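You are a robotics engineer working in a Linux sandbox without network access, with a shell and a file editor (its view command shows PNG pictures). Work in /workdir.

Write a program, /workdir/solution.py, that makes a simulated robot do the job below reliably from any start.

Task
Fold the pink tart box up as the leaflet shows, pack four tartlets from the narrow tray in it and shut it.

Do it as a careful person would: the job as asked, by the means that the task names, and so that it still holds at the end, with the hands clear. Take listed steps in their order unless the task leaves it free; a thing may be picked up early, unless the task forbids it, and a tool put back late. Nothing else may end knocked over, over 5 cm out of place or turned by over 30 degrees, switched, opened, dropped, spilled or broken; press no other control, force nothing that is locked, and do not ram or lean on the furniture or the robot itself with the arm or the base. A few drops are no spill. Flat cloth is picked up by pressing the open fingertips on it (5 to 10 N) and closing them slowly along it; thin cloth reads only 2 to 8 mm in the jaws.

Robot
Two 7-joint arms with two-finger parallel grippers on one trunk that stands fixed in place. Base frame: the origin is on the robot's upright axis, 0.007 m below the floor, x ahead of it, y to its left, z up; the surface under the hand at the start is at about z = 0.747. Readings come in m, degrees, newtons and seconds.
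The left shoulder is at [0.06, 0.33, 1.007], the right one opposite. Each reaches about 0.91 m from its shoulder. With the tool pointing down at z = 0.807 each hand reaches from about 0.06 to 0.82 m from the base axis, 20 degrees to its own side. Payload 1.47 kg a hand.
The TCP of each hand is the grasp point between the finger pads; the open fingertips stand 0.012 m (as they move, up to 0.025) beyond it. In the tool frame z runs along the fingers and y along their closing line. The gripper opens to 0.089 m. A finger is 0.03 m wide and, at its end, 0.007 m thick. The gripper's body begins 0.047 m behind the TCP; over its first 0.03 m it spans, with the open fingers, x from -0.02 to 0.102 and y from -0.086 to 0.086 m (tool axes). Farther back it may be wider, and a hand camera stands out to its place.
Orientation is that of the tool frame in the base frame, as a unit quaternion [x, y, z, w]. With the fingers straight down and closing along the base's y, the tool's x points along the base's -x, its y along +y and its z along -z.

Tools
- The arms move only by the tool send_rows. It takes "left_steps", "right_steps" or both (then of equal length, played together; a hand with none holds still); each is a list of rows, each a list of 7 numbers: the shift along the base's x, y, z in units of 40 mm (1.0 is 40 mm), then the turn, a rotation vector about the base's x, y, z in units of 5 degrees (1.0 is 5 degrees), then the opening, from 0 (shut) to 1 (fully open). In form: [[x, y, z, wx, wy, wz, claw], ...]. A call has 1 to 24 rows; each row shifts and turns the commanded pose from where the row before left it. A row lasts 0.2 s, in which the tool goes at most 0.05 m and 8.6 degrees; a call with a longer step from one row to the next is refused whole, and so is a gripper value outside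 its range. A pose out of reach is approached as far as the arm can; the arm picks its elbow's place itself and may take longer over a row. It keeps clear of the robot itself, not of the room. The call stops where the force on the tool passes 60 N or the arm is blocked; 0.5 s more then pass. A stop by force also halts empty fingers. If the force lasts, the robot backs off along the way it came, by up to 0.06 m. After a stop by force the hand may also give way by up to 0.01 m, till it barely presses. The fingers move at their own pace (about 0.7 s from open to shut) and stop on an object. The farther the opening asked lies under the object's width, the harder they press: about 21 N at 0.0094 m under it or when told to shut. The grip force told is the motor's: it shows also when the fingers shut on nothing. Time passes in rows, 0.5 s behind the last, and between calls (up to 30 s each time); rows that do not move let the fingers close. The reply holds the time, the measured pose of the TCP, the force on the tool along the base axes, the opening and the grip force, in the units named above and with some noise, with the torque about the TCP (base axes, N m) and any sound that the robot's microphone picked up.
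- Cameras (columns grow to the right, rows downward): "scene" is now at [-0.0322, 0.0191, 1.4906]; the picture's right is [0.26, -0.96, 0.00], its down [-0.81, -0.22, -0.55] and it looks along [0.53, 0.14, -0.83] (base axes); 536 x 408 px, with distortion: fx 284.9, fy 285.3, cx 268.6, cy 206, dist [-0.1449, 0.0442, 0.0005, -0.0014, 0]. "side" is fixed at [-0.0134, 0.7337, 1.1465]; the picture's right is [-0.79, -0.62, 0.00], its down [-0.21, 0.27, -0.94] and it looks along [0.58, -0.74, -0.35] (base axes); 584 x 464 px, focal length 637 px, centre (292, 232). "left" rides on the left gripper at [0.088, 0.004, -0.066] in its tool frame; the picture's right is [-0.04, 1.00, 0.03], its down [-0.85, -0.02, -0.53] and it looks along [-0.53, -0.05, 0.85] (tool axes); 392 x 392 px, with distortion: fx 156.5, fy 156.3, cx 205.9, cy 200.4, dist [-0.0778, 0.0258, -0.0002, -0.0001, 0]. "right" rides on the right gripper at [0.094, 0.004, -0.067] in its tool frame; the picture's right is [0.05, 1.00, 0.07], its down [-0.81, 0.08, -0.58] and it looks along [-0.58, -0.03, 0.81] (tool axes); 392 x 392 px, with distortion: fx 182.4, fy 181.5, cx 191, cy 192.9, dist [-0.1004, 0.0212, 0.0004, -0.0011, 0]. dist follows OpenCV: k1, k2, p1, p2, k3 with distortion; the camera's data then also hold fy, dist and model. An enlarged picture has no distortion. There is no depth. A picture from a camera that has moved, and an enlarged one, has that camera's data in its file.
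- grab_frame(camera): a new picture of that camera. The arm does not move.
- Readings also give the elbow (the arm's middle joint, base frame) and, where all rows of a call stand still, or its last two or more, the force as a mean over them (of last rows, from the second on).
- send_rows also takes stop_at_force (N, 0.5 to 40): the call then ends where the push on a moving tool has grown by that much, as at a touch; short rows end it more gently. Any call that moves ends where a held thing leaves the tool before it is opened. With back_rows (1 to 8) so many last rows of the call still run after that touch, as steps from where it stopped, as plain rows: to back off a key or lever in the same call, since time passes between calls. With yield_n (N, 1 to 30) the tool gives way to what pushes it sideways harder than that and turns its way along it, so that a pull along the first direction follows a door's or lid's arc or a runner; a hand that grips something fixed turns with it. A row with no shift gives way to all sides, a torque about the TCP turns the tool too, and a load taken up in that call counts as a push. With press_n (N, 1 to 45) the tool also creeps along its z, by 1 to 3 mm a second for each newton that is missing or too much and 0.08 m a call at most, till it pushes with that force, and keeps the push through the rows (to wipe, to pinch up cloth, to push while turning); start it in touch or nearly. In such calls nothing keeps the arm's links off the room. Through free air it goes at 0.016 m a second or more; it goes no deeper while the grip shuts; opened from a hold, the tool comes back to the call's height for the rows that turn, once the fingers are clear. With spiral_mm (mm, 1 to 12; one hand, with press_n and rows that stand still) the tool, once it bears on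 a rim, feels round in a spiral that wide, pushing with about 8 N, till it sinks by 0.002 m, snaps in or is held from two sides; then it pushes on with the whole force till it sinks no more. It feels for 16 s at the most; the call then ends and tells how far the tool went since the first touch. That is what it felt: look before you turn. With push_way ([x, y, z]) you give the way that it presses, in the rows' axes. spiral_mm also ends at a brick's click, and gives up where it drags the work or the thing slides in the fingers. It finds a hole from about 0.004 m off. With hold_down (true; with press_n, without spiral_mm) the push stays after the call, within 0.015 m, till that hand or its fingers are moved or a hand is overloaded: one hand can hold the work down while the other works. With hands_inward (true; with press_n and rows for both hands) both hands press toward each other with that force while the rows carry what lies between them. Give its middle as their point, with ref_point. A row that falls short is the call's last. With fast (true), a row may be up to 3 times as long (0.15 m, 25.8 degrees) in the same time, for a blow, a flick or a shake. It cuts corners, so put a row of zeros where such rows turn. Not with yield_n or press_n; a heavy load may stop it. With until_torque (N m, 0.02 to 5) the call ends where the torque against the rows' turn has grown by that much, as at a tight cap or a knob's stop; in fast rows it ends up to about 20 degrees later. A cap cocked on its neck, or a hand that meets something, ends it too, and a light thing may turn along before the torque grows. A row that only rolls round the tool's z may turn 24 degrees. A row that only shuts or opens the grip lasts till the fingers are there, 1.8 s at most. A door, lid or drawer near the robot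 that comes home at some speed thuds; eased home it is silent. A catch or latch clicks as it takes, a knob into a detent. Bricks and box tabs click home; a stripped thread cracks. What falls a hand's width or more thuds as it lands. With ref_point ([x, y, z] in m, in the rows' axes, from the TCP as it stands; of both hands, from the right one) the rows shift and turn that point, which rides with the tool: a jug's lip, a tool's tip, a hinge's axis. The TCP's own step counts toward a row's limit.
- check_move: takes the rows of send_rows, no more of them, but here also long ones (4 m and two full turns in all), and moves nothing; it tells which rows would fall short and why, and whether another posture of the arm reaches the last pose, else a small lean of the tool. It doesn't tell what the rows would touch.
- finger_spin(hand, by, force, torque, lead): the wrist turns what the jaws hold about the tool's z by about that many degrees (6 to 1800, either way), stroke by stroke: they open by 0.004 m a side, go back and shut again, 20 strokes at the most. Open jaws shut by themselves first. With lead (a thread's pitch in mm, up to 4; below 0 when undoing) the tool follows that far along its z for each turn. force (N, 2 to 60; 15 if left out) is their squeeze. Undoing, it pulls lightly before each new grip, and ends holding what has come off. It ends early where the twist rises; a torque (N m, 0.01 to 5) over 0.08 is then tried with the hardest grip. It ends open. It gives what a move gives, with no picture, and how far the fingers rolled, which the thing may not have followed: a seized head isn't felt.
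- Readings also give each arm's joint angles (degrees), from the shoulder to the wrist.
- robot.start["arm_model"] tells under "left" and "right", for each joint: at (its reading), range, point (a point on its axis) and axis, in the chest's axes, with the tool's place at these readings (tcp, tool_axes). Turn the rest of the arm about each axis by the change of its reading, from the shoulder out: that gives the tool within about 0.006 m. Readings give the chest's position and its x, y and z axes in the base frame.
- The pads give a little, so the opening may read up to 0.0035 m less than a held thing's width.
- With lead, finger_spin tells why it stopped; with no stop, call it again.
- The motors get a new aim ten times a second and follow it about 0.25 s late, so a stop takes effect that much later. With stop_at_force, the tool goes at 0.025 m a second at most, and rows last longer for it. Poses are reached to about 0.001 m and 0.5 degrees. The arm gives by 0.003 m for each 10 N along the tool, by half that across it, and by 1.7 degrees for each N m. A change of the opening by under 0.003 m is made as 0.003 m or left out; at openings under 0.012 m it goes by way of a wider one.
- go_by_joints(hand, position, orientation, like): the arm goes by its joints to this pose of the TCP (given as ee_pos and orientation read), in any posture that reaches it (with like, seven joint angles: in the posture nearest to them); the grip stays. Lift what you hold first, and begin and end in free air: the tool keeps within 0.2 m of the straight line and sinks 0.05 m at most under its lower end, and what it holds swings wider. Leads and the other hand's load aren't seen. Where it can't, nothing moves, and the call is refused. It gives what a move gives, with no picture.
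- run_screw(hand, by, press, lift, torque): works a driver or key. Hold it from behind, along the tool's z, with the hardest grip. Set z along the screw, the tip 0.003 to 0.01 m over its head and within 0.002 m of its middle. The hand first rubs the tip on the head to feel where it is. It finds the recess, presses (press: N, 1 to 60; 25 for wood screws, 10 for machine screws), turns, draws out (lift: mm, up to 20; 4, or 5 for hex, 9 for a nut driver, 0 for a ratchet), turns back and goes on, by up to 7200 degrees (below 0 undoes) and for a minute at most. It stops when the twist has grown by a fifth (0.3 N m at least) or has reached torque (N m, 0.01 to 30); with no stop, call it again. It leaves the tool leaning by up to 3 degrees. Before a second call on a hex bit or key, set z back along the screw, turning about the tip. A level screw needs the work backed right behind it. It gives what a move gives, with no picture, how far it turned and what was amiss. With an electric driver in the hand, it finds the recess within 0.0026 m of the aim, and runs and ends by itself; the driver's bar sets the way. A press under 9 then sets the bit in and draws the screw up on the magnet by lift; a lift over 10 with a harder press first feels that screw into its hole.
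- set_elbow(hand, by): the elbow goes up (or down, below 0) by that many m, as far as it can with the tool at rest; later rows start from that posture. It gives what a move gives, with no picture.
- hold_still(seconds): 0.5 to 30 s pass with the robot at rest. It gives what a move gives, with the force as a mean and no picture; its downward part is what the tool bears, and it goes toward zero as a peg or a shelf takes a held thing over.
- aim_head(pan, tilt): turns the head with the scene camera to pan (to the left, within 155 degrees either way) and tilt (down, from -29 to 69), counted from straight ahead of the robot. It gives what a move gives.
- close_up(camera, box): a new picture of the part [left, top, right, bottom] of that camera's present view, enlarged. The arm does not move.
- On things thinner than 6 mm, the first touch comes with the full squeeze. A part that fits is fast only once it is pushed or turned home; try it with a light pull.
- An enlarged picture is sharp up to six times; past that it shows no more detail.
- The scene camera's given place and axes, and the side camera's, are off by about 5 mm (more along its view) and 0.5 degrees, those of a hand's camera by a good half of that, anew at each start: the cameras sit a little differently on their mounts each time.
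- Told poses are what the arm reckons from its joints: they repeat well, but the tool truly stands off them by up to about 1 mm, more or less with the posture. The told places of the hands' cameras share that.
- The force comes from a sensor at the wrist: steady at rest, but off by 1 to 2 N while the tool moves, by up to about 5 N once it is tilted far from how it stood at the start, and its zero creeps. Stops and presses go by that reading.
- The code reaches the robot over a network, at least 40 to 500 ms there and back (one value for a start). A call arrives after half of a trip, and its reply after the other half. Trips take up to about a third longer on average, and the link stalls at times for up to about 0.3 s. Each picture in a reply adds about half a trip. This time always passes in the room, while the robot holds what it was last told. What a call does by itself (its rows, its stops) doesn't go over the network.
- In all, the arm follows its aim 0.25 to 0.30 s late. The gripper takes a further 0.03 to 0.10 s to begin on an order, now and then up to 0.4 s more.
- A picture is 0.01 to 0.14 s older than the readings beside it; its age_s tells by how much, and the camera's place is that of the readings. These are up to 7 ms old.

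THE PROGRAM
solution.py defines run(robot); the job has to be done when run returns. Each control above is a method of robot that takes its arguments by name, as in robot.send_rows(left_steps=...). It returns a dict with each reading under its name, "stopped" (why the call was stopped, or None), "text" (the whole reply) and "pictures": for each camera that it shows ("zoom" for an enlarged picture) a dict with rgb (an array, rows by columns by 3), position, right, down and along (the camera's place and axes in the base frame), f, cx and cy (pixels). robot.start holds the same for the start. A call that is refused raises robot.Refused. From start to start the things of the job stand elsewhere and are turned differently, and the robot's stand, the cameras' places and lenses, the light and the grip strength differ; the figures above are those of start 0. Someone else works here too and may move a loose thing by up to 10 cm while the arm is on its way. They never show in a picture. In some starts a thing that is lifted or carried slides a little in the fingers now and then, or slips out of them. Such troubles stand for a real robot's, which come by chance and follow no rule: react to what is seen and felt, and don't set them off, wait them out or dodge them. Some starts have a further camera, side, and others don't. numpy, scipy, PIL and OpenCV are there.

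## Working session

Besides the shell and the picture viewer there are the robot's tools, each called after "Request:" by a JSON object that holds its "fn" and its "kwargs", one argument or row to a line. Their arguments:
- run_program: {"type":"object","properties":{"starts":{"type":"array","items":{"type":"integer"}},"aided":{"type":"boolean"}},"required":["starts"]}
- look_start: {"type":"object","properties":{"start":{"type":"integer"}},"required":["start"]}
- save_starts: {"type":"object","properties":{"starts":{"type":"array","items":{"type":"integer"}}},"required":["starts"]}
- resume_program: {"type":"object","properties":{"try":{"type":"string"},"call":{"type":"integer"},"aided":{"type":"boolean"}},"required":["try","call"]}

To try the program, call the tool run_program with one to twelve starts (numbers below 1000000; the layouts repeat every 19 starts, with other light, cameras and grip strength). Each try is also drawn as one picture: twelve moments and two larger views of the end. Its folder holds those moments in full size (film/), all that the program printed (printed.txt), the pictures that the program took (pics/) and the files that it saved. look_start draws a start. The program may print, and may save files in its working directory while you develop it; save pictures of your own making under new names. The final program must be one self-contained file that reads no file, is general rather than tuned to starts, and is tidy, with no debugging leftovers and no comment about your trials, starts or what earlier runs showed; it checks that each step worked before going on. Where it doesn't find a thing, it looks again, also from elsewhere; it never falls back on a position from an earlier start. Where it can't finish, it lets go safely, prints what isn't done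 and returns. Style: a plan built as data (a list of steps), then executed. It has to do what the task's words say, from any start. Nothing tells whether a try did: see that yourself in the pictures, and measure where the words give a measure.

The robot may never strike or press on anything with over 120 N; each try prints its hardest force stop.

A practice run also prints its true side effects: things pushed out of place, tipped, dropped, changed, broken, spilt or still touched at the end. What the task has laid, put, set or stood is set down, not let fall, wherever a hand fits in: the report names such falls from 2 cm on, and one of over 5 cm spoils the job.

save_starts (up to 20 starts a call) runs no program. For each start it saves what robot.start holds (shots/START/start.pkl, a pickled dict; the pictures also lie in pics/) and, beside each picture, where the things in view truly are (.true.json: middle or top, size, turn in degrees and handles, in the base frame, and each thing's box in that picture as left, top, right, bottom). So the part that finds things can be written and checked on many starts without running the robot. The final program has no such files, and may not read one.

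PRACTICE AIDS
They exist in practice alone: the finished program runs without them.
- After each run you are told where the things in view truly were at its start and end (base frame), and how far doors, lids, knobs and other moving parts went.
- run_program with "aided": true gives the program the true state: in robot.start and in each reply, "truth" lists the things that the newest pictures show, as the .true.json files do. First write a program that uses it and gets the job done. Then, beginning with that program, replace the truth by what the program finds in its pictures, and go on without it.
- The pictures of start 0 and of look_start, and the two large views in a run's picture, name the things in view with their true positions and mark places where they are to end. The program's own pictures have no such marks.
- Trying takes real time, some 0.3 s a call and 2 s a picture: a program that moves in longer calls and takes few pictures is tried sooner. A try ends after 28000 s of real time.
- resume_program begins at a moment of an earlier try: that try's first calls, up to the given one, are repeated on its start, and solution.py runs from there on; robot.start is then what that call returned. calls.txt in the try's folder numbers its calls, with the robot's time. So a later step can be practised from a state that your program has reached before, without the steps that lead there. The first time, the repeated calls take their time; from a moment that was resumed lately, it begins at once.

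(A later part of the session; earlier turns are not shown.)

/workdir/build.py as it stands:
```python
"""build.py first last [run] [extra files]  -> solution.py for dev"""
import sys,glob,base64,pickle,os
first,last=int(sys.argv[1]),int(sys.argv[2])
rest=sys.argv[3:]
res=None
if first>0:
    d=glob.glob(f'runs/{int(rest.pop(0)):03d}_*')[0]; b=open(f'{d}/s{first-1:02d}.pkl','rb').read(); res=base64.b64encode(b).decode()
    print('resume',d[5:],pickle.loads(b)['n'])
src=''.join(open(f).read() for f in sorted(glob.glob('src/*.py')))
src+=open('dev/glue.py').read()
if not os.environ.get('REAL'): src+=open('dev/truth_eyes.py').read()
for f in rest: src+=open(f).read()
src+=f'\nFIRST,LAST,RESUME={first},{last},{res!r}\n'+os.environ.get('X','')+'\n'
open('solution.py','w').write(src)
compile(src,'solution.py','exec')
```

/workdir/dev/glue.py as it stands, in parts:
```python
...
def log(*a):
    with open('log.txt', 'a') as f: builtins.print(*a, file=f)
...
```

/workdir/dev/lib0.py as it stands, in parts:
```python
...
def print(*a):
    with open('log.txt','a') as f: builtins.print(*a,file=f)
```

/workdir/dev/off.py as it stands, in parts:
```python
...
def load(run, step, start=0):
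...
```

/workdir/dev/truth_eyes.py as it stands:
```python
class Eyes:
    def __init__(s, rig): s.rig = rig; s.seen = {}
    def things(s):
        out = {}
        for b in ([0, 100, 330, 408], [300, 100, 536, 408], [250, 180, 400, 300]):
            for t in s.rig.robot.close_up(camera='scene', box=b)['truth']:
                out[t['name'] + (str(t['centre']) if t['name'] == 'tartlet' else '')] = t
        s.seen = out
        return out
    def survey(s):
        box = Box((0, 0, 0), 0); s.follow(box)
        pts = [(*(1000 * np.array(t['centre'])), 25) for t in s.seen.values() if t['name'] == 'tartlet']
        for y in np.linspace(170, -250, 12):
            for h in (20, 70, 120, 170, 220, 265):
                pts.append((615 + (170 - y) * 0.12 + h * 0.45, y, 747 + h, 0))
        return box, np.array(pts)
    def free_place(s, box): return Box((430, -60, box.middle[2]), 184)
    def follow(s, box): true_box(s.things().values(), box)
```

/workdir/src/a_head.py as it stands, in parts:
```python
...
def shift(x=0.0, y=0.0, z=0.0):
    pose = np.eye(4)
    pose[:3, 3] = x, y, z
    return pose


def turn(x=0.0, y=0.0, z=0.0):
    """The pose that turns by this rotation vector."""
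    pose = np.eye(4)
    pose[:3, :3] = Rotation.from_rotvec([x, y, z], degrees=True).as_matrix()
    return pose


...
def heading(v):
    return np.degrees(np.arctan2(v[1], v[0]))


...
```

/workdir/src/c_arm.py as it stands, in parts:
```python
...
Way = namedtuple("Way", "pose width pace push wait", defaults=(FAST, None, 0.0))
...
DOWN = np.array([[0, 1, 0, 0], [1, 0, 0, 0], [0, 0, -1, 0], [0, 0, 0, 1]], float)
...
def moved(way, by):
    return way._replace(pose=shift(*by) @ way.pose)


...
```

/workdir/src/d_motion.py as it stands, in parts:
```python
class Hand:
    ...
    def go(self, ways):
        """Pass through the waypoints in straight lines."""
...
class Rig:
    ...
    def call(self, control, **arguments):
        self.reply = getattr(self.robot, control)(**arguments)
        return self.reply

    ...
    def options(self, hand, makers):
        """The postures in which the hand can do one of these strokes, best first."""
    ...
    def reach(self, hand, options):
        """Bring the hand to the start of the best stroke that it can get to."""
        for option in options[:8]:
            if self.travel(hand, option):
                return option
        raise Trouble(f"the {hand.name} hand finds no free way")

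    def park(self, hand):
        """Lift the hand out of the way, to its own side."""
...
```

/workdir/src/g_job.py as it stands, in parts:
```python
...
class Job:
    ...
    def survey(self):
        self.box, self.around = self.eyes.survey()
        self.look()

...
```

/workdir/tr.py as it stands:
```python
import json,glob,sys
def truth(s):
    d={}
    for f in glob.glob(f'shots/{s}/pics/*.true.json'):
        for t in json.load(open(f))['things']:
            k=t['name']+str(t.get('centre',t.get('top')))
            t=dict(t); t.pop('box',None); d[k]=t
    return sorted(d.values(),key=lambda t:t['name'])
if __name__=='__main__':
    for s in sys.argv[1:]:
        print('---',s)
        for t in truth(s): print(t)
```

View /workdir/v/a.png

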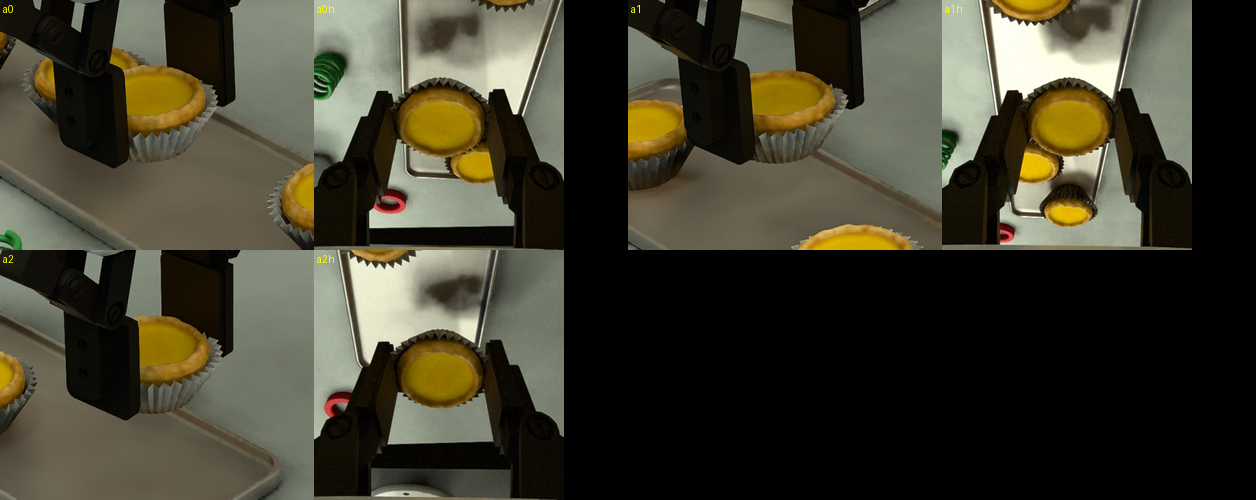

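```bash
cd /workdir && cat mont.py; python3 mont.py v/a.png 4 300 $(for i in $(seq 0 18); do ls shots/$i/pics/*scene.png; done); python3 - <<'E'
from tr import *
import pickle
for s in range(19):
    T=truth(s); g=lambda n:[t for t in T if t['name']==n]
    st=pickle.load(open(f'shots/{s}/start.pkl','rb'))
    b=g('pink tart box'); t=g('narrow tray')
    print(s,[(x['centre'],x['size'][:2],x['yaw']%360) for x in b],[(x['centre'][:2],x['yaw']%180) for x in t],g('tartlet')[0]['size'],st['head pan, tilt'],[round(v,2) for v in list(st['left_ee_pos'])+list(st['right_ee_pos'])])
E
```

```text
import sys
from PIL import Image, ImageDraw
def mont(files,out,cols=3,h=None):
    ims=[Image.open(f).convert('RGB') for f in files]
    if h: ims=[i.resize((int(i.width*h/i.height),h),Image.LANCZOS) for i in ims]
    W=max(i.width for i in ims);H=max(i.height for i in ims)
    im=Image.new('RGB',(W*min(cols,len(ims)),H*((len(ims)+cols-1)//cols)))
    for k,i in enumerate(ims):
        ImageDraw.Draw(i).text((3,3),files[k].split('/')[-1][:-4],fill='yellow')
        im.paste(i,(W*(k%cols),H*(k//cols)))
    im.save(out); print(im.size)
if __name__=='__main__':
    mont(sys.argv[4:],sys.argv[1],int(sys.argv[2]),int(sys.argv[3]))
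(1576, 1500)
0 [([0.437, -0.048, 0.748], [0.172, 0.179], 199.0)] [([0.492, 0.284], 85.0)] [0.049, 0.05, 0.022] [15.3, 56.6] [0.36, 0.29, 1.09, 0.46, -0.0, 1.08]
1 [([0.573, -0.135, 0.736], [0.172, 0.179], 170.0)] [] [0.048, 0.049, 0.023] [2.0, 50.1] [0.44, 0.15, 1.05, 0.42, -0.2, 1.05]
2 [([0.516, -0.158, 0.734], [0.172, 0.179], 163.0)] [([0.674, 0.134], 61.0)] [0.05, 0.052, 0.023] [0.4, 51.3] [0.46, 0.27, 0.99, 0.38, -0.1, 1.07]
3 [([0.45, -0.176, 0.737], [0.172, 0.179], 158.0)] [([0.529, 0.091], 80.0)] [0.047, 0.049, 0.022] [-11.4, 55.5] [0.49, 0.17, 0.98, 0.44, -0.14, 1.06]
4 [([0.421, -0.1, 0.746], [0.172, 0.179], 187.0)] [] [0.048, 0.049, 0.024] [-4.6, 57.4] [0.47, 0.35, 1.03, 0.45, -0.1, 1.05]
5 [([0.409, -0.126, 0.732], [0.172, 0.179], 156.0)] [([0.445, 0.196], 73.0)] [0.051, 0.053, 0.021] [7.5, 59.2] [0.45, 0.28, 1.01, 0.45, -0.12, 1.01]
6 [([0.347, -0.263, 0.746], [0.172, 0.179], 180.0)] [([0.415, 0.059], 105.0)] [0.05, 0.052, 0.021] [-12.9, 60.5] [0.44, 0.15, 1.06, 0.42, -0.19, 1.05]
7 [([0.547, 0.029, 0.742], [0.172, 0.179], 201.0)] [([0.56, 0.275], 104.0)] [0.046, 0.048, 0.021] [5.2, 51.6] [0.43, 0.34, 1.04, 0.46, -0.01, 1.05]
8 [([0.47, -0.168, 0.738], [0.172, 0.179], 178.0)] [([0.545, 0.112], 92.0)] [0.053, 0.054, 0.023] [-3.7, 53.8] [0.43, 0.16, 1.03, 0.45, -0.12, 1.01]
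9 [([0.417, -0.219, 0.743], [0.172, 0.179], 168.0)] [] [0.05, 0.052, 0.022] [-11.4, 56.0] [0.43, 0.17, 1.02, 0.43, -0.17, 1.01]
10 [([0.512, -0.034, 0.736], [0.172, 0.179], 164.0)] [] [0.047, 0.049, 0.024] [6.4, 55.2] [0.42, 0.36, 1.05, 0.46, -0.04, 1.01]
11 [([0.546, -0.11, 0.74], [0.172, 0.179], 162.0)] [] [0.053, 0.055, 0.023] [3.4, 52.3] [0.37, 0.28, 1.08, 0.46, -0.08, 1.01]
12 [([0.527, -0.195, 0.74], [0.172, 0.179], 185.0)] [] [0.05, 0.052, 0.024] [-10.4, 54.6] [0.43, 0.16, 1.05, 0.48, -0.14, 1.01]
13 [([0.511, -0.254, 0.744], [0.172, 0.179], 138.0)] [([0.469, 0.181], 90.0)] [0.048, 0.05, 0.021] [-10.7, 57.1] [0.47, 0.26, 1.02, 0.44, -0.13, 1.06]
14 [([0.508, -0.249, 0.749], [0.172, 0.179], 185.0)] [([0.615, 0.05], 86.0)] [0.054, 0.055, 0.021] [-16.9, 53.7] [0.59, 0.25, 1.0, 0.36, -0.15, 1.09]
15 [([0.413, -0.188, 0.74], [0.172, 0.179], 160.0)] [([0.5, 0.104], 76.0)] [0.047, 0.049, 0.021] [-11.8, 58.1] [0.44, 0.15, 1.06, 0.61, -0.23, 0.98]
16 [([0.408, -0.065, 0.747], [0.172, 0.179], 168.0)] [] [0.046, 0.048, 0.024] [-0.7, 58.9] [0.48, 0.44, 1.0, 0.56, -0.1, 0.98]
17 [([0.467, -0.129, 0.746], [0.172, 0.179], 186.0)] [] [0.049, 0.051, 0.023] [-3.9, 54.6] [0.41, 0.22, 1.03, 0.45, -0.1, 1.0]
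18 [([0.462, -0.143, 0.74], [0.172, 0.179], 198.0)] [] [0.049, 0.051, 0.022] [-7.8, 58.8] [0.4, 0.24, 1.04, 0.45, -0.11, 0.98]
```

View /workdir/v/a.png

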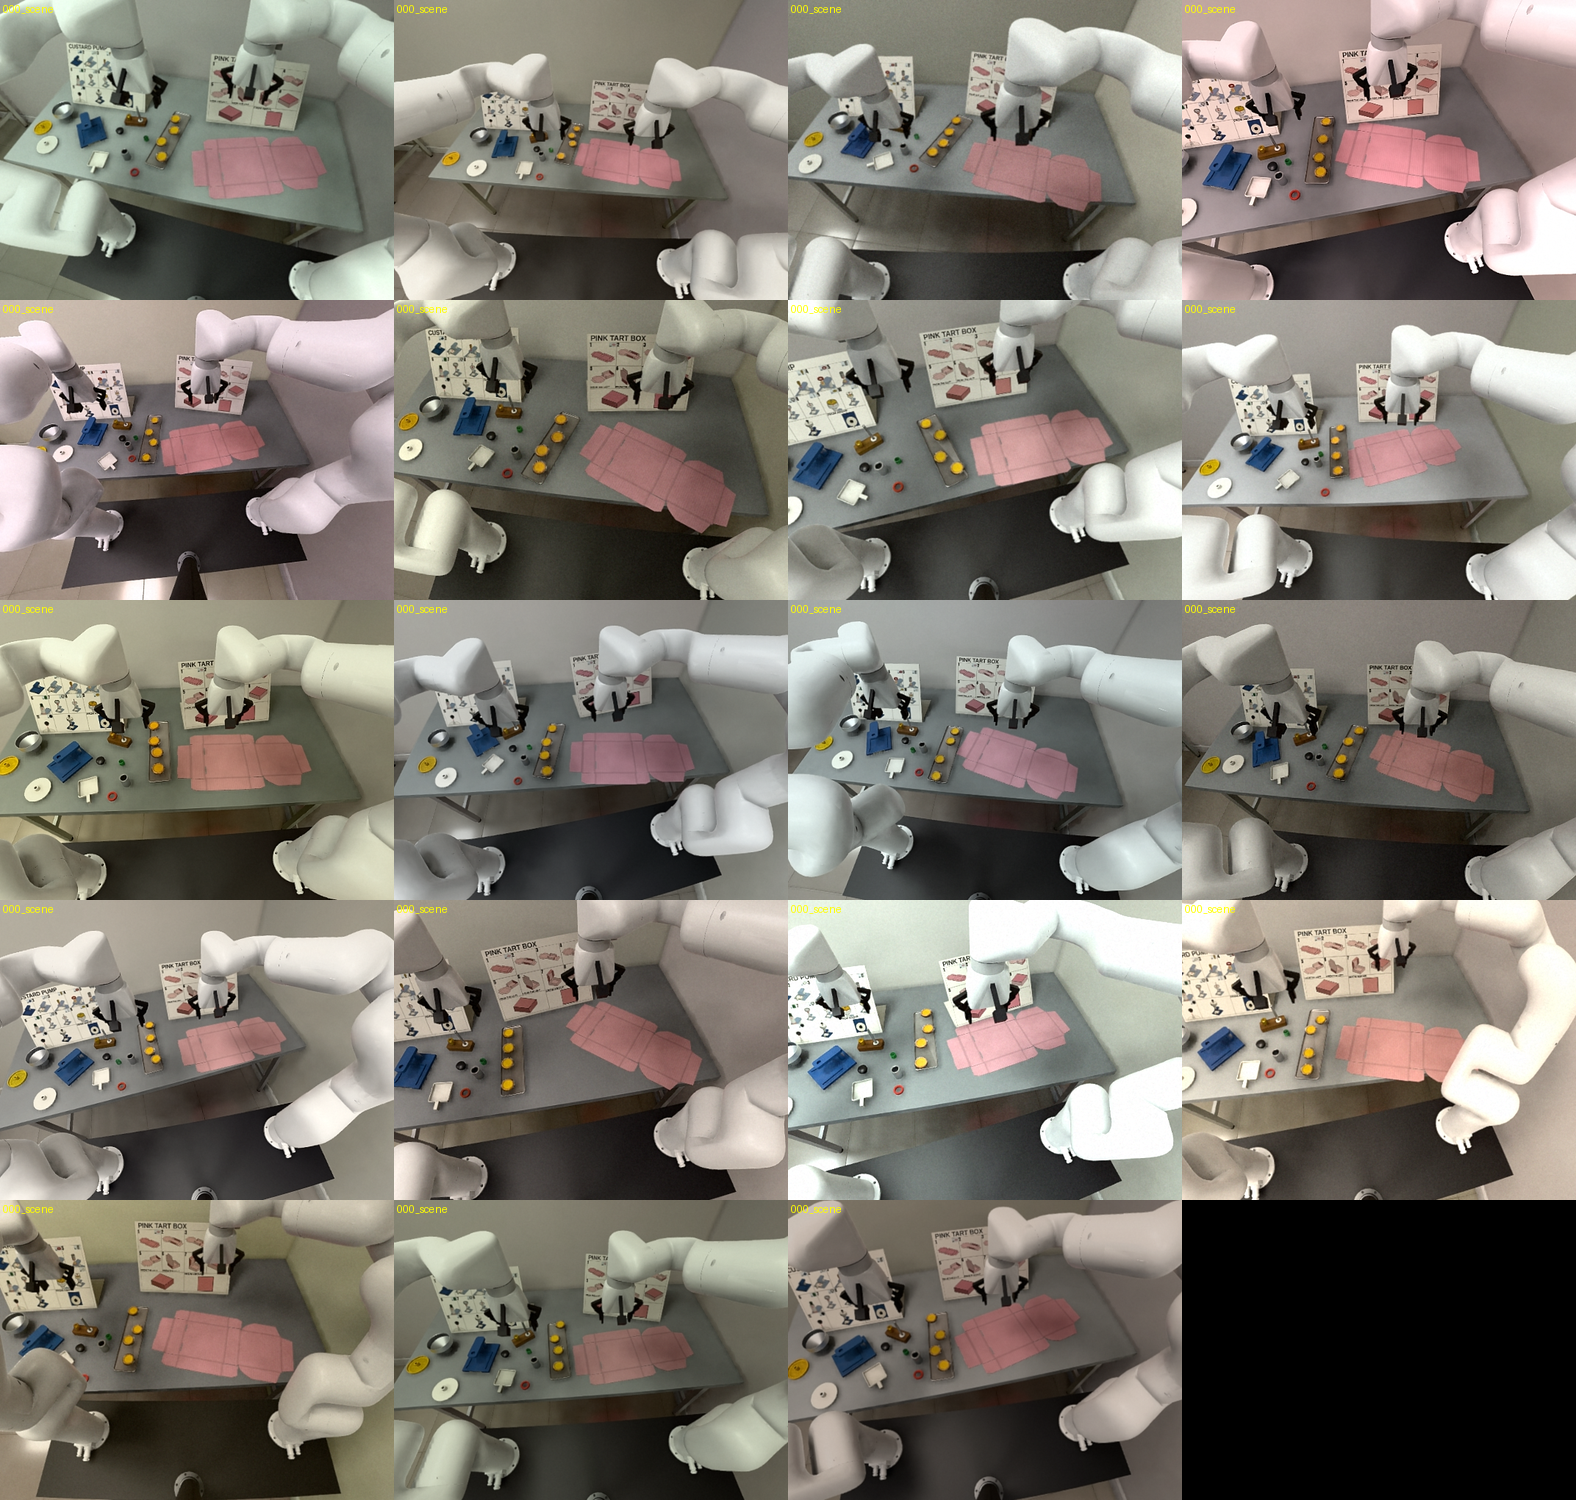

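```bash
cd /workdir
cat > dev/x.py <<'E'
def extra(job):
    rig=job.rig; r=rig.robot; D=[]
    box,_=job.eyes.survey(); job.box=box; rig.table=747; rig.wall=-510
    rig.call('aim_head',pan=float(heading(box.middle)),tilt=55)
    def rec(tag):
        d=dict(tag=tag,balls=np.vstack([h.balls for h in rig.hands]),pose={h.name:h.pose for h in rig.hands},truth=[])
        for c in ('scene','left','right'):
            x=r.grab_frame(camera=c); d[c]=x['pictures'][c]; d['truth']+=x['truth']
        for c,b in (('scene',[130,70,430,290]),('left',[50,50,342,342]),('right',[50,50,342,342])):
            x=r.close_up(camera=c,box=b); d[c+'z']=x['pictures']['zoom']; d['truth']+=x['truth']
        D.append(d); log(tag,[h.joints for h in rig.hands])
    def to(h,y,att): rig.reach(h,[o for o in rig.options(h,[lambda:[Way(shift(370,y,rig.table+250)@att@DOWN,0)]]) if not o.flip])
    ys={rig.left:box.middle[1]+300,rig.right:box.middle[1]-50}
    for h in rig.hands: rig.park(h)
    rec('park')
    for h in rig.hands: to(h,ys[h],turn(y=-20)@turn(z=90))
    rec('A')
    for k in 'BC':
        for h in rig.hands: h.go([moved(h.way,(0,25*h.side,0))])
        rec(k)
    for h in rig.hands: to(h,ys[h],turn(z=90-90*h.side))
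    rec('D')
    pickle.dump(D,open('D.pkl','wb'))
    log({k:(v.shape if k=='rgb' else v) for k,v in D[0]['scenez'].items()},{k:(v.shape if k=='rgb' else v) for k,v in D[0]['scene'].items()},list(r.grab_frame(camera='left')))
E
python3 build.py 0 -1 dev/x.py
```

```text
(no output)
```

Request:
{"fn": "run_program", "kwargs": {
  "starts": [12,14,7,13],
  "aided": true
}}

```text
start 12: the program ran to its end; ended at 40 s after 47 calls; force stops 0; side effects: none; picture: runs/047_start12/film.png
truly, at the start (base frame, m): pink tart box middle [0.527, -0.195, 0.74], turned -175.0 degrees; tartlet middle [0.478, 0.125, 0.755], turned -68.0 degrees; pink tart box inside top [0.527, -0.197, 0.741], turned -175.0 degrees; tartlet middle [0.616, 0.15, 0.755], turned 0.0 degrees; tartlet middle [0.533, 0.156, 0.755], turned -179.0 degrees; tartlet middle [0.711, 0.155, 0.755], turned -173.0 degrees; pink tart box front wall middle [0.517, -0.079, 0.74], turned to -0.0 degrees (shut 90.0, open 0.0); pink tart box right front ear middle [0.405, -0.089, 0.74], turned to -0.0 degrees (shut 90.0, open 0.0); pink tart box wall top middle [0.514, -0.05, 0.74], turned to -0.0 degrees (shut 90.0, open 0.0); pink tart box right side middle [0.414, -0.205, 0.74], turned to -0.0 degrees (shut 90.0, open 0.0); pink tart box inner wall middle [0.512, -0.021, 0.74], turned to -0.0 degrees (shut 90.0, open 0.0); pump barrel middle [0.498, 0.242, 0.765], turned -75.0 degrees; pink tart box left front ear middle [0.629, -0.07, 0.74], turned to -0.0 degrees (shut 90.0, open 0.0); pink tart box left side middle [0.64, -0.186, 0.74], turned to -0.0 degrees (shut 90.0, open 0.0); pink tart box back wall middle [0.537, -0.312, 0.74], turned to -0.0 degrees (shut 90.0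, open 0.0); pink tart box right back ear middle [0.424, -0.321, 0.74], turned to 0.0 degrees (shut 90.0, open 0.0)
truly, at the end (base frame, m): pink tart box middle [0.527, -0.195, 0.74], turned -175.0 degrees; tartlet middle [0.478, 0.125, 0.755], turned -68.0 degrees; pink tart box inside top [0.527, -0.197, 0.741], turned -175.0 degrees; tartlet middle [0.616, 0.15, 0.755], turned 0.0 degrees; tartlet middle [0.533, 0.156, 0.755], turned -179.0 degrees; tartlet middle [0.711, 0.155, 0.755], turned -173.0 degrees; pink tart box right side middle [0.414, -0.205, 0.74], turned to -0.0 degrees (shut 90.0, open 0.0); pink tart box right back ear middle [0.424, -0.321, 0.74], turned to 0.0 degrees (shut 90.0, open 0.0); pump barrel middle [0.498, 0.242, 0.765], turned -75.0 degrees; pink tart box right front ear middle [0.405, -0.089, 0.74], turned to -0.0 degrees (shut 90.0, open 0.0); pink tart box back wall middle [0.537, -0.312, 0.74], turned to -0.0 degrees (shut 90.0, open 0.0); seal ring middle [0.371, 0.29, 0.743], turned -56.0 degrees; pink tart box inner wall middle [0.512, -0.021, 0.74], turned to -0.0 degrees (shut 90.0, open 0.0); pink tart box right lid wing middle [0.443, -0.437, 0.74], turned to 0.0 degrees (shut 90.0, open 0.0); pink tart box wall top middle [0.514, -0.05, 0.74], turned to -0.0 degrees (shut 90.0, open 0.0); narrow tray middle [0.583, 0.162, 0.743], turned -82.0 degrees
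truly, parts that move: pink tart box front wall turns from 90 (shut) to 0 (open) degrees: -0 at the start, -0 to -0 on the way, -0 at the end; pink tart box right front ear turns from 90 (shut) to 0 (open) degrees: -0 at the start, -0 to -0 on the way, -0 at the end; pink tart box wall top turns from 90 (shut) to 0 (open) degrees: -0 at the start, -0 to -0 on the way, -0 at the end; pink tart box right side turns from 90 (shut) to 0 (open) degrees: -0 at the start, -0 to -0 on the way, -0 at the end; pink tart box inner wall turns from 90 (shut) to 0 (open) degrees: -0 at the start, -0 to -0 on the way, -0 at the end; pink tart box left front ear turns from 90 (shut) to 0 (open) degrees: -0 at the start, -0 to -0 on the way, -0 at the end; pink tart box left side turns from 90 (shut) to 0 (open) degrees: -0 at the start, -0 to -0 on the way, -0 at the end; pink tart box back wall turns from 90 (shut) to 0 (open) degrees: -0 at the start, -0 to -0 on the way, -0 at the end

start 14: the program ran to its end; ended at 6 s after 6 calls; force stops 0; side effects: none; picture: runs/047_start14/film.png
truly, at the start (base frame, m): pink tart box middle [0.508, -0.249, 0.749], turned -175.0 degrees; tartlet middle [0.574, 0.067, 0.763], turned -80.0 degrees; pink tart box inside top [0.508, -0.25, 0.75], turned -175.0 degrees; tartlet middle [0.754, 0.022, 0.763], turned -7.0 degrees; tartlet middle [0.474, 0.08, 0.763], turned 70.0 degrees; tartlet middle [0.647, 0.027, 0.763], turned 102.0 degrees; pump plunger middle [0.629, 0.26, 0.809], turned -100.0 degrees; pump nozzle middle [0.638, 0.315, 0.777], turned -100.0 degrees; pump parts holder middle [0.634, 0.288, 0.76], turned -100.0 degrees; plunger spring middle [0.547, 0.191, 0.761], turned -79.0 degrees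; plunger knob middle [0.51, 0.318, 0.762], turned 88.0 degrees; pump barrel middle [0.45, 0.177, 0.774], turned -131.0 degrees; custard pump stand middle [0.56, 0.45, 0.786], turned -143.0 degrees; drip tray middle [0.405, 0.318, 0.757], turned -90.0 degrees; narrow tray middle [0.615, 0.05, 0.752], turned -94.0 degrees; seal ring middle [0.384, 0.182, 0.752], turned -128.0 degrees
truly, at the end (base frame, m): pink tart box middle [0.508, -0.249, 0.749], turned -175.0 degrees; tartlet middle [0.574, 0.067, 0.763], turned -80.0 degrees; pink tart box inside top [0.508, -0.25, 0.75], turned -175.0 degrees; tartlet middle [0.754, 0.022, 0.763], turned -7.0 degrees; tartlet middle [0.474, 0.08, 0.763], turned 70.0 degrees; tartlet middle [0.647, 0.027, 0.763], turned 102.0 degrees; drip tray middle [0.405, 0.318, 0.757], turned -90.0 degrees; seal ring middle [0.384, 0.182, 0.752], turned -128.0 degrees; plunger knob middle [0.51, 0.318, 0.762], turned 88.0 degrees; pump barrel middle [0.45, 0.177, 0.774], turned -131.0 degrees; pink tart box right front ear middle [0.385, -0.143, 0.749], turned to -0.0 degrees (shut 90.0, open 0.0); pink tart box right side middle [0.395, -0.259, 0.749], turned to -0.0 degrees (shut 90.0, open 0.0); custard pump stand middle [0.56, 0.45, 0.786], turned -143.0 degrees; plunger spring middle [0.547, 0.191, 0.761], turned -79.0 degrees; pink tart box front wall middle [0.498, -0.133, 0.749], turned to -0.0 degrees (shut 90.0, open 0.0); pink tart box wall top middle [0.495, -0.104, 0.749], turned to -0.0 degrees (shut 90.0, open 0.0)
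truly, parts that move: pink tart box right front ear turns from 90 (shut) to 0 (open) degrees: -0 at the start, -0 to -0 on the way, -0 at the end; pink tart box right side turns from 90 (shut) to 0 (open) degrees: -0 at the start, -0 to -0 on the way, -0 at the end; pink tart box front wall turns from 90 (shut) to 0 (open) degrees: -0 at the start, -0 to -0 on the way, -0 at the end; pink tart box wall top turns from 90 (shut) to 0 (open) degrees: -0 at the start, -0 to -0 on the way, -0 at the end

start 7: the program ran to its end; ended at 33 s after 47 calls; force stops 0; side effects: none; picture: runs/047_start7/film.png
truly, at the start (base frame, m): pink tart box middle [0.547, 0.029, 0.742], turned -159.0 degrees; tartlet middle [0.427, 0.247, 0.757], turned 86.0 degrees; pink tart box inside top [0.547, 0.028, 0.743], turned -159.0 degrees; tartlet middle [0.507, 0.272, 0.757], turned 102.0 degrees; tartlet middle [0.686, 0.292, 0.757], turned -66.0 degrees; tartlet middle [0.6, 0.298, 0.757], turned 44.0 degrees; pump barrel middle [0.463, 0.348, 0.766], turned -106.0 degrees; plunger knob middle [0.464, 0.413, 0.754], turned 50.0 degrees; plunger spring middle [0.517, 0.352, 0.754], turned -47.0 degrees; pump plunger middle [0.583, 0.407, 0.799], turned -71.0 degrees; pink tart box right side middle [0.442, -0.012, 0.742], turned to -0.0 degrees (shut 90.0, open 0.0); seal ring middle [0.325, 0.283, 0.745], turned -65.0 degrees; pump nozzle middle [0.566, 0.457, 0.769], turned -71.0 degrees; narrow tray middle [0.56, 0.275, 0.746], turned 104.0 degrees; pink tart box right back ear middle [0.484, -0.12, 0.742], turned to 0.0 degrees (shut 90.0, open 0.0); drip tray middle [0.358, 0.472, 0.75], turned -123.0 degrees
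truly, at the end (base frame, m): pink tart box middle [0.547, 0.029, 0.742], turned -159.0 degrees; tartlet middle [0.427, 0.247, 0.757], turned 86.0 degrees; pink tart box inside top [0.547, 0.028, 0.743], turned -159.0 degrees; tartlet middle [0.507, 0.272, 0.757], turned 102.0 degrees; tartlet middle [0.686, 0.292, 0.757], turned -66.0 degrees; tartlet middle [0.6, 0.298, 0.757], turned 44.0 degrees; pump barrel middle [0.463, 0.348, 0.766], turned -106.0 degrees; seal ring middle [0.325, 0.283, 0.745], turned -65.0 degrees; pink tart box right side middle [0.442, -0.012, 0.742], turned to -0.0 degrees (shut 90.0, open 0.0); plunger knob middle [0.464, 0.413, 0.754], turned 50.0 degrees; pink tart box right front ear middle [0.399, 0.097, 0.742], turned to -0.0 degrees (shut 90.0, open 0.0); plunger spring middle [0.517, 0.352, 0.754], turned -47.0 degrees; drip tray middle [0.358, 0.472, 0.75], turned -123.0 degrees; pink tart box right back ear middle [0.484, -0.12, 0.742], turned to 0.0 degrees (shut 90.0, open 0.0); pink tart box inner wall middle [0.483, 0.192, 0.742], turned to -0.0 degrees (shut 90.0, open 0.0); pump plunger middle [0.583, 0.407, 0.799], turned -71.0 degrees
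truly, parts that move: pink tart box right side turns from 90 (shut) to 0 (open) degrees: -0 at the start, -0 to -0 on the way, -0 at the end; pink tart box right back ear turns from 90 (shut) to 0 (open) degrees: 0 at the start, 0 to 0 on the way, 0 at the end; pink tart box right front ear turns from 90 (shut) to 0 (open) degrees: -0 at the start, -0 to -0 on the way, -0 at the end; pink tart box back wall turns from 90 (shut) to 0 (open) degrees: -0 at the start, -0 to -0 on the way, -0 at the end; pink tart box inner wall turns from 90 (shut) to 0 (open) degrees: -0 at the start, -0 to -0 on the way, -0 at the end; pink tart box right lid wing turns from 90 (shut) to 0 (open) degrees: -0 at the start, -0 to -0 on the way, -0 at the end; pink tart box wall top turns from 90 (shut) to 0 (open) degrees: -0 at the start, -0 to -0 on the way, -0 at the end

start 13: the program ran to its end; ended at 24 s after 40 calls; force stops 0; side effects: none; picture: runs/047_start13/film.png
truly, at the start (base frame, m): pink tart box middle [0.511, -0.254, 0.744], turned 138.0 degrees; tartlet middle [0.507, 0.191, 0.758], turned 43.0 degrees; pink tart box inside top [0.51, -0.255, 0.745], turned 138.0 degrees; tartlet middle [0.435, 0.196, 0.758], turned -133.0 degrees; tartlet middle [0.584, 0.191, 0.758], turned 52.0 degrees; tartlet middle [0.344, 0.195, 0.758], turned 10.0 degrees; pump barrel middle [0.412, 0.308, 0.768], turned -81.0 degrees; plunger spring middle [0.467, 0.294, 0.756], turned -47.0 degrees; pump plunger middle [0.559, 0.369, 0.801], turned -104.0 degrees; narrow tray middle [0.469, 0.181, 0.747], turned 90.0 degrees; plunger knob middle [0.462, 0.38, 0.756], turned 56.0 degrees; pink tart box right side middle [0.427, -0.178, 0.744], turned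 to -0.0 degrees (shut 90.0, open 0.0); pump nozzle middle [0.572, 0.421, 0.771], turned -104.0 degrees; seal ring middle [0.348, 0.357, 0.747], turned -44.0 degrees; pink tart box right front ear middle [0.505, -0.092, 0.744], turned to -0.0 degrees (shut 90.0, open 0.0); pump parts holder middle [0.565, 0.395, 0.754], turned -104.0 degrees
truly, at the end (base frame, m): pink tart box middle [0.511, -0.254, 0.744], turned 138.0 degrees; tartlet middle [0.507, 0.191, 0.758], turned 43.0 degrees; pink tart box inside top [0.51, -0.255, 0.745], turned 138.0 degrees; tartlet middle [0.435, 0.196, 0.758], turned -133.0 degrees; tartlet middle [0.584, 0.191, 0.758], turned 52.0 degrees; tartlet middle [0.344, 0.195, 0.758], turned 10.0 degrees; pink tart box back wall middle [0.432, -0.341, 0.744], turned to -0.0 degrees (shut 90.0, open 0.0); pink tart box lid middle [0.356, -0.425, 0.744], turned to 0.0 degrees (shut 90.0, open 0.0); pink tart box right back ear middle [0.349, -0.265, 0.744], turned to 0.0 degrees (shut 90.0, open 0.0); pink tart box right lid wing middle [0.277, -0.357, 0.744], turned to 0.0 degrees (shut 90.0, open 0.0); pink tart box left lid wing middle [0.431, -0.497, 0.744], turned to 0.0 degrees (shut 90.0, open 0.0); pink tart box left back ear middle [0.516, -0.416, 0.744], turned to 0.0 degrees (shut 90.0, open 0.0); narrow tray middle [0.469, 0.181, 0.747], turned 90.0 degrees; pink tart box lid flap middle [0.283, -0.505, 0.744], turned to 0.0 degrees (shut 90.0, open 0.0); pink tart box right side middle [0.427, -0.178, 0.744], turned to -0.0 degrees (shut 90.0, open 0.0); pink tart box right front ear middle [0.505, -0.092, 0.744], turned to -0.0 degrees (shut 90.0, open 0.0)
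truly, parts that move: pink tart box right side turns from 90 (shut) to 0 (open) degrees: -0 at the start, -0 to -0 on the way, -0 at the end; pink tart box right front ear turns from 90 (shut) to 0 (open) degrees: -0 at the start, -0 to -0 on the way, -0 at the end; pink tart box front wall turns from 90 (shut) to 0 (open) degrees: -0 at the start, -0 to -0 on the way, -0 at the end; pink tart box right lid wing turns from 90 (shut) to 0 (open) degrees: 0 at the start, 0 to 0 on the way, 0 at the end; pink tart box right back ear turns from 90 (shut) to 0 (open) degrees: 0 at the start, 0 to 0 on the way, 0 at the end; pink tart box lid turns from 90 (shut) to 0 (open) degrees: 0 at the start, 0 to 0 on the way, 0 at the end; pink tart box back wall turns from 90 (shut) to 0 (open) degrees: -0 at the start, -0 to -0 on the way, -0 at the end; pink tart box lid flap turns from 90 (shut) to 0 (open) degrees: 0 at the start, 0 to 0 on the way, 0 at the end
```

```bash
cd /workdir; for r in $(ls -d runs/* | tail -4); do echo $r; tail -n 2 $r/log.txt | cut -c1-900; done
```

```text
runs/047_start12
D [array([ 30.8, -17.9,   4.7, 130.1,   1.5,  67.6, 124.7]), array([-31.7, -40.2,  37.4, 139.1,  23.7,  75.8,  82.4])]
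{'position': array([-0. , -0. ,  1.5]), 'right': array([-0.3, -0.9,  0. ]), 'down': array([-0.8,  0.3, -0.6]), 'along': array([ 0.5, -0.2, -0.8]), 'f': 413.6, 'cx': 257.4, 'cy': 249.8, 'age_s': 0.044, 'rgb': (408, 536, 3)} {'position': array([-0. , -0. ,  1.5]), 'right': array([-0.3, -0.9,  0. ]), 'down': array([-0.8,  0.3, -0.6]), 'along': array([ 0.5, -0.2, -0.8]), 'f': 247.5, 'cx': 274.1, 'cy': 204.7, 'fy': 247.7, 'dist': array([-0.1,  0. ,  0. ,  0. ,  0. ]), 'model': 'radial', 'age_s': 0.028, 'rgb': (408, 536, 3)} ['stopped', 'text', 'taken', 'truth', 'pictures']
runs/047_start13
<run_path>.Trouble: the right hand finds no free way

runs/047_start14
<run_path>.Trouble: the right hand finds no free way

runs/047_start7
D [array([-33.9, -37.8,  27.3, 141.2,  17.2,  73.9,  73.3]), array([ 35.3,  -7.1,   9.2, 119.6,   1.1,  67.5, 133.8])]
{'position': array([-0. ,  0. ,  1.5]), 'right': array([ 0.1, -1. ,  0. ]), 'down': array([-0.8, -0. , -0.6]), 'along': array([ 0.6,  0. , -0.8]), 'f': 449.6, 'cx': 253.3, 'cy': 250.8, 'age_s': 0.025, 'rgb': (408, 536, 3)} {'position': array([-0. ,  0. ,  1.5]), 'right': array([ 0.1, -1. ,  0. ]), 'down': array([-0.8, -0. , -0.6]), 'along': array([ 0.6,  0. , -0.8]), 'f': 269.8, 'cx': 272.6, 'cy': 205.8, 'fy': 269.7, 'dist': array([-0.1,  0.1, -0. , -0. ,  0. ]), 'model': 'radial', 'age_s': 0.026, 'rgb': (408, 536, 3)} ['stopped', 'text', 'taken', 'truth', 'pictures']
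```

```bash
cd /workdir && python3 - <<'E'
import pickle,numpy as np,cv2
rows=[]
for s in (12,7):
    D=pickle.load(open(f'runs/047_start{s}/D.pkl','rb'))
    for d in (D[1],D[4]):
        rows.append(np.hstack([cv2.resize(d[k]['rgb'],(w,300),interpolation=cv2.INTER_AREA) for k,w in (('scenez',394),('left',300),('right',300),('rightz',300))]))
cv2.imwrite('v/a.png',np.vstack(rows)[...,::-1])
np.set_printoptions(precision=4,suppress=True)
for k in ('scene','scenez','right','rightz'): print({a:b for a,b in D[0][k].items() if a!='rgb'})
E
```

```text
{'position': array([-0.028 ,  0.004 ,  1.4928]), 'right': array([ 0.0543, -0.9985,  0.    ]), 'down': array([-0.8172, -0.0444, -0.5747]), 'along': array([ 0.5739,  0.0312, -0.8184]), 'f': 269.8, 'cx': 272.6, 'cy': 205.8, 'fy': 269.7, 'dist': array([-0.1474,  0.0628, -0.0017, -0.001 ,  0.    ]), 'model': 'radial', 'age_s': 0.026}
{'position': array([-0.0279,  0.004 ,  1.4928]), 'right': array([ 0.0543, -0.9985,  0.    ]), 'down': array([-0.8172, -0.0444, -0.5747]), 'along': array([ 0.5738,  0.0312, -0.8184]), 'f': 449.6, 'cx': 253.3, 'cy': 250.8, 'age_s': 0.025}
{'position': array([ 0.3278, -0.2401,  1.0808]), 'right': array([ 0.9994, -0.025 , -0.0202]), 'down': array([-0.0124, -0.8787,  0.4773]), 'along': array([-0.0297, -0.4769, -0.8785]), 'f': 165.5, 'cx': 192.8, 'cy': 199.1, 'fy': 165.4, 'dist': array([-0.0735,  0.0426, -0.0004, -0.0006,  0.    ]), 'model': 'radial', 'age_s': 0.033}
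{'position': array([ 0.3277, -0.2401,  1.0807]), 'right': array([ 0.9994, -0.0251, -0.0202]), 'down': array([-0.0124, -0.8787,  0.4773]), 'along': array([-0.0298, -0.4769, -0.8785]), 'f': 215.0, 'cx': 191.2, 'cy': 199.9, 'age_s': 0.042}
```

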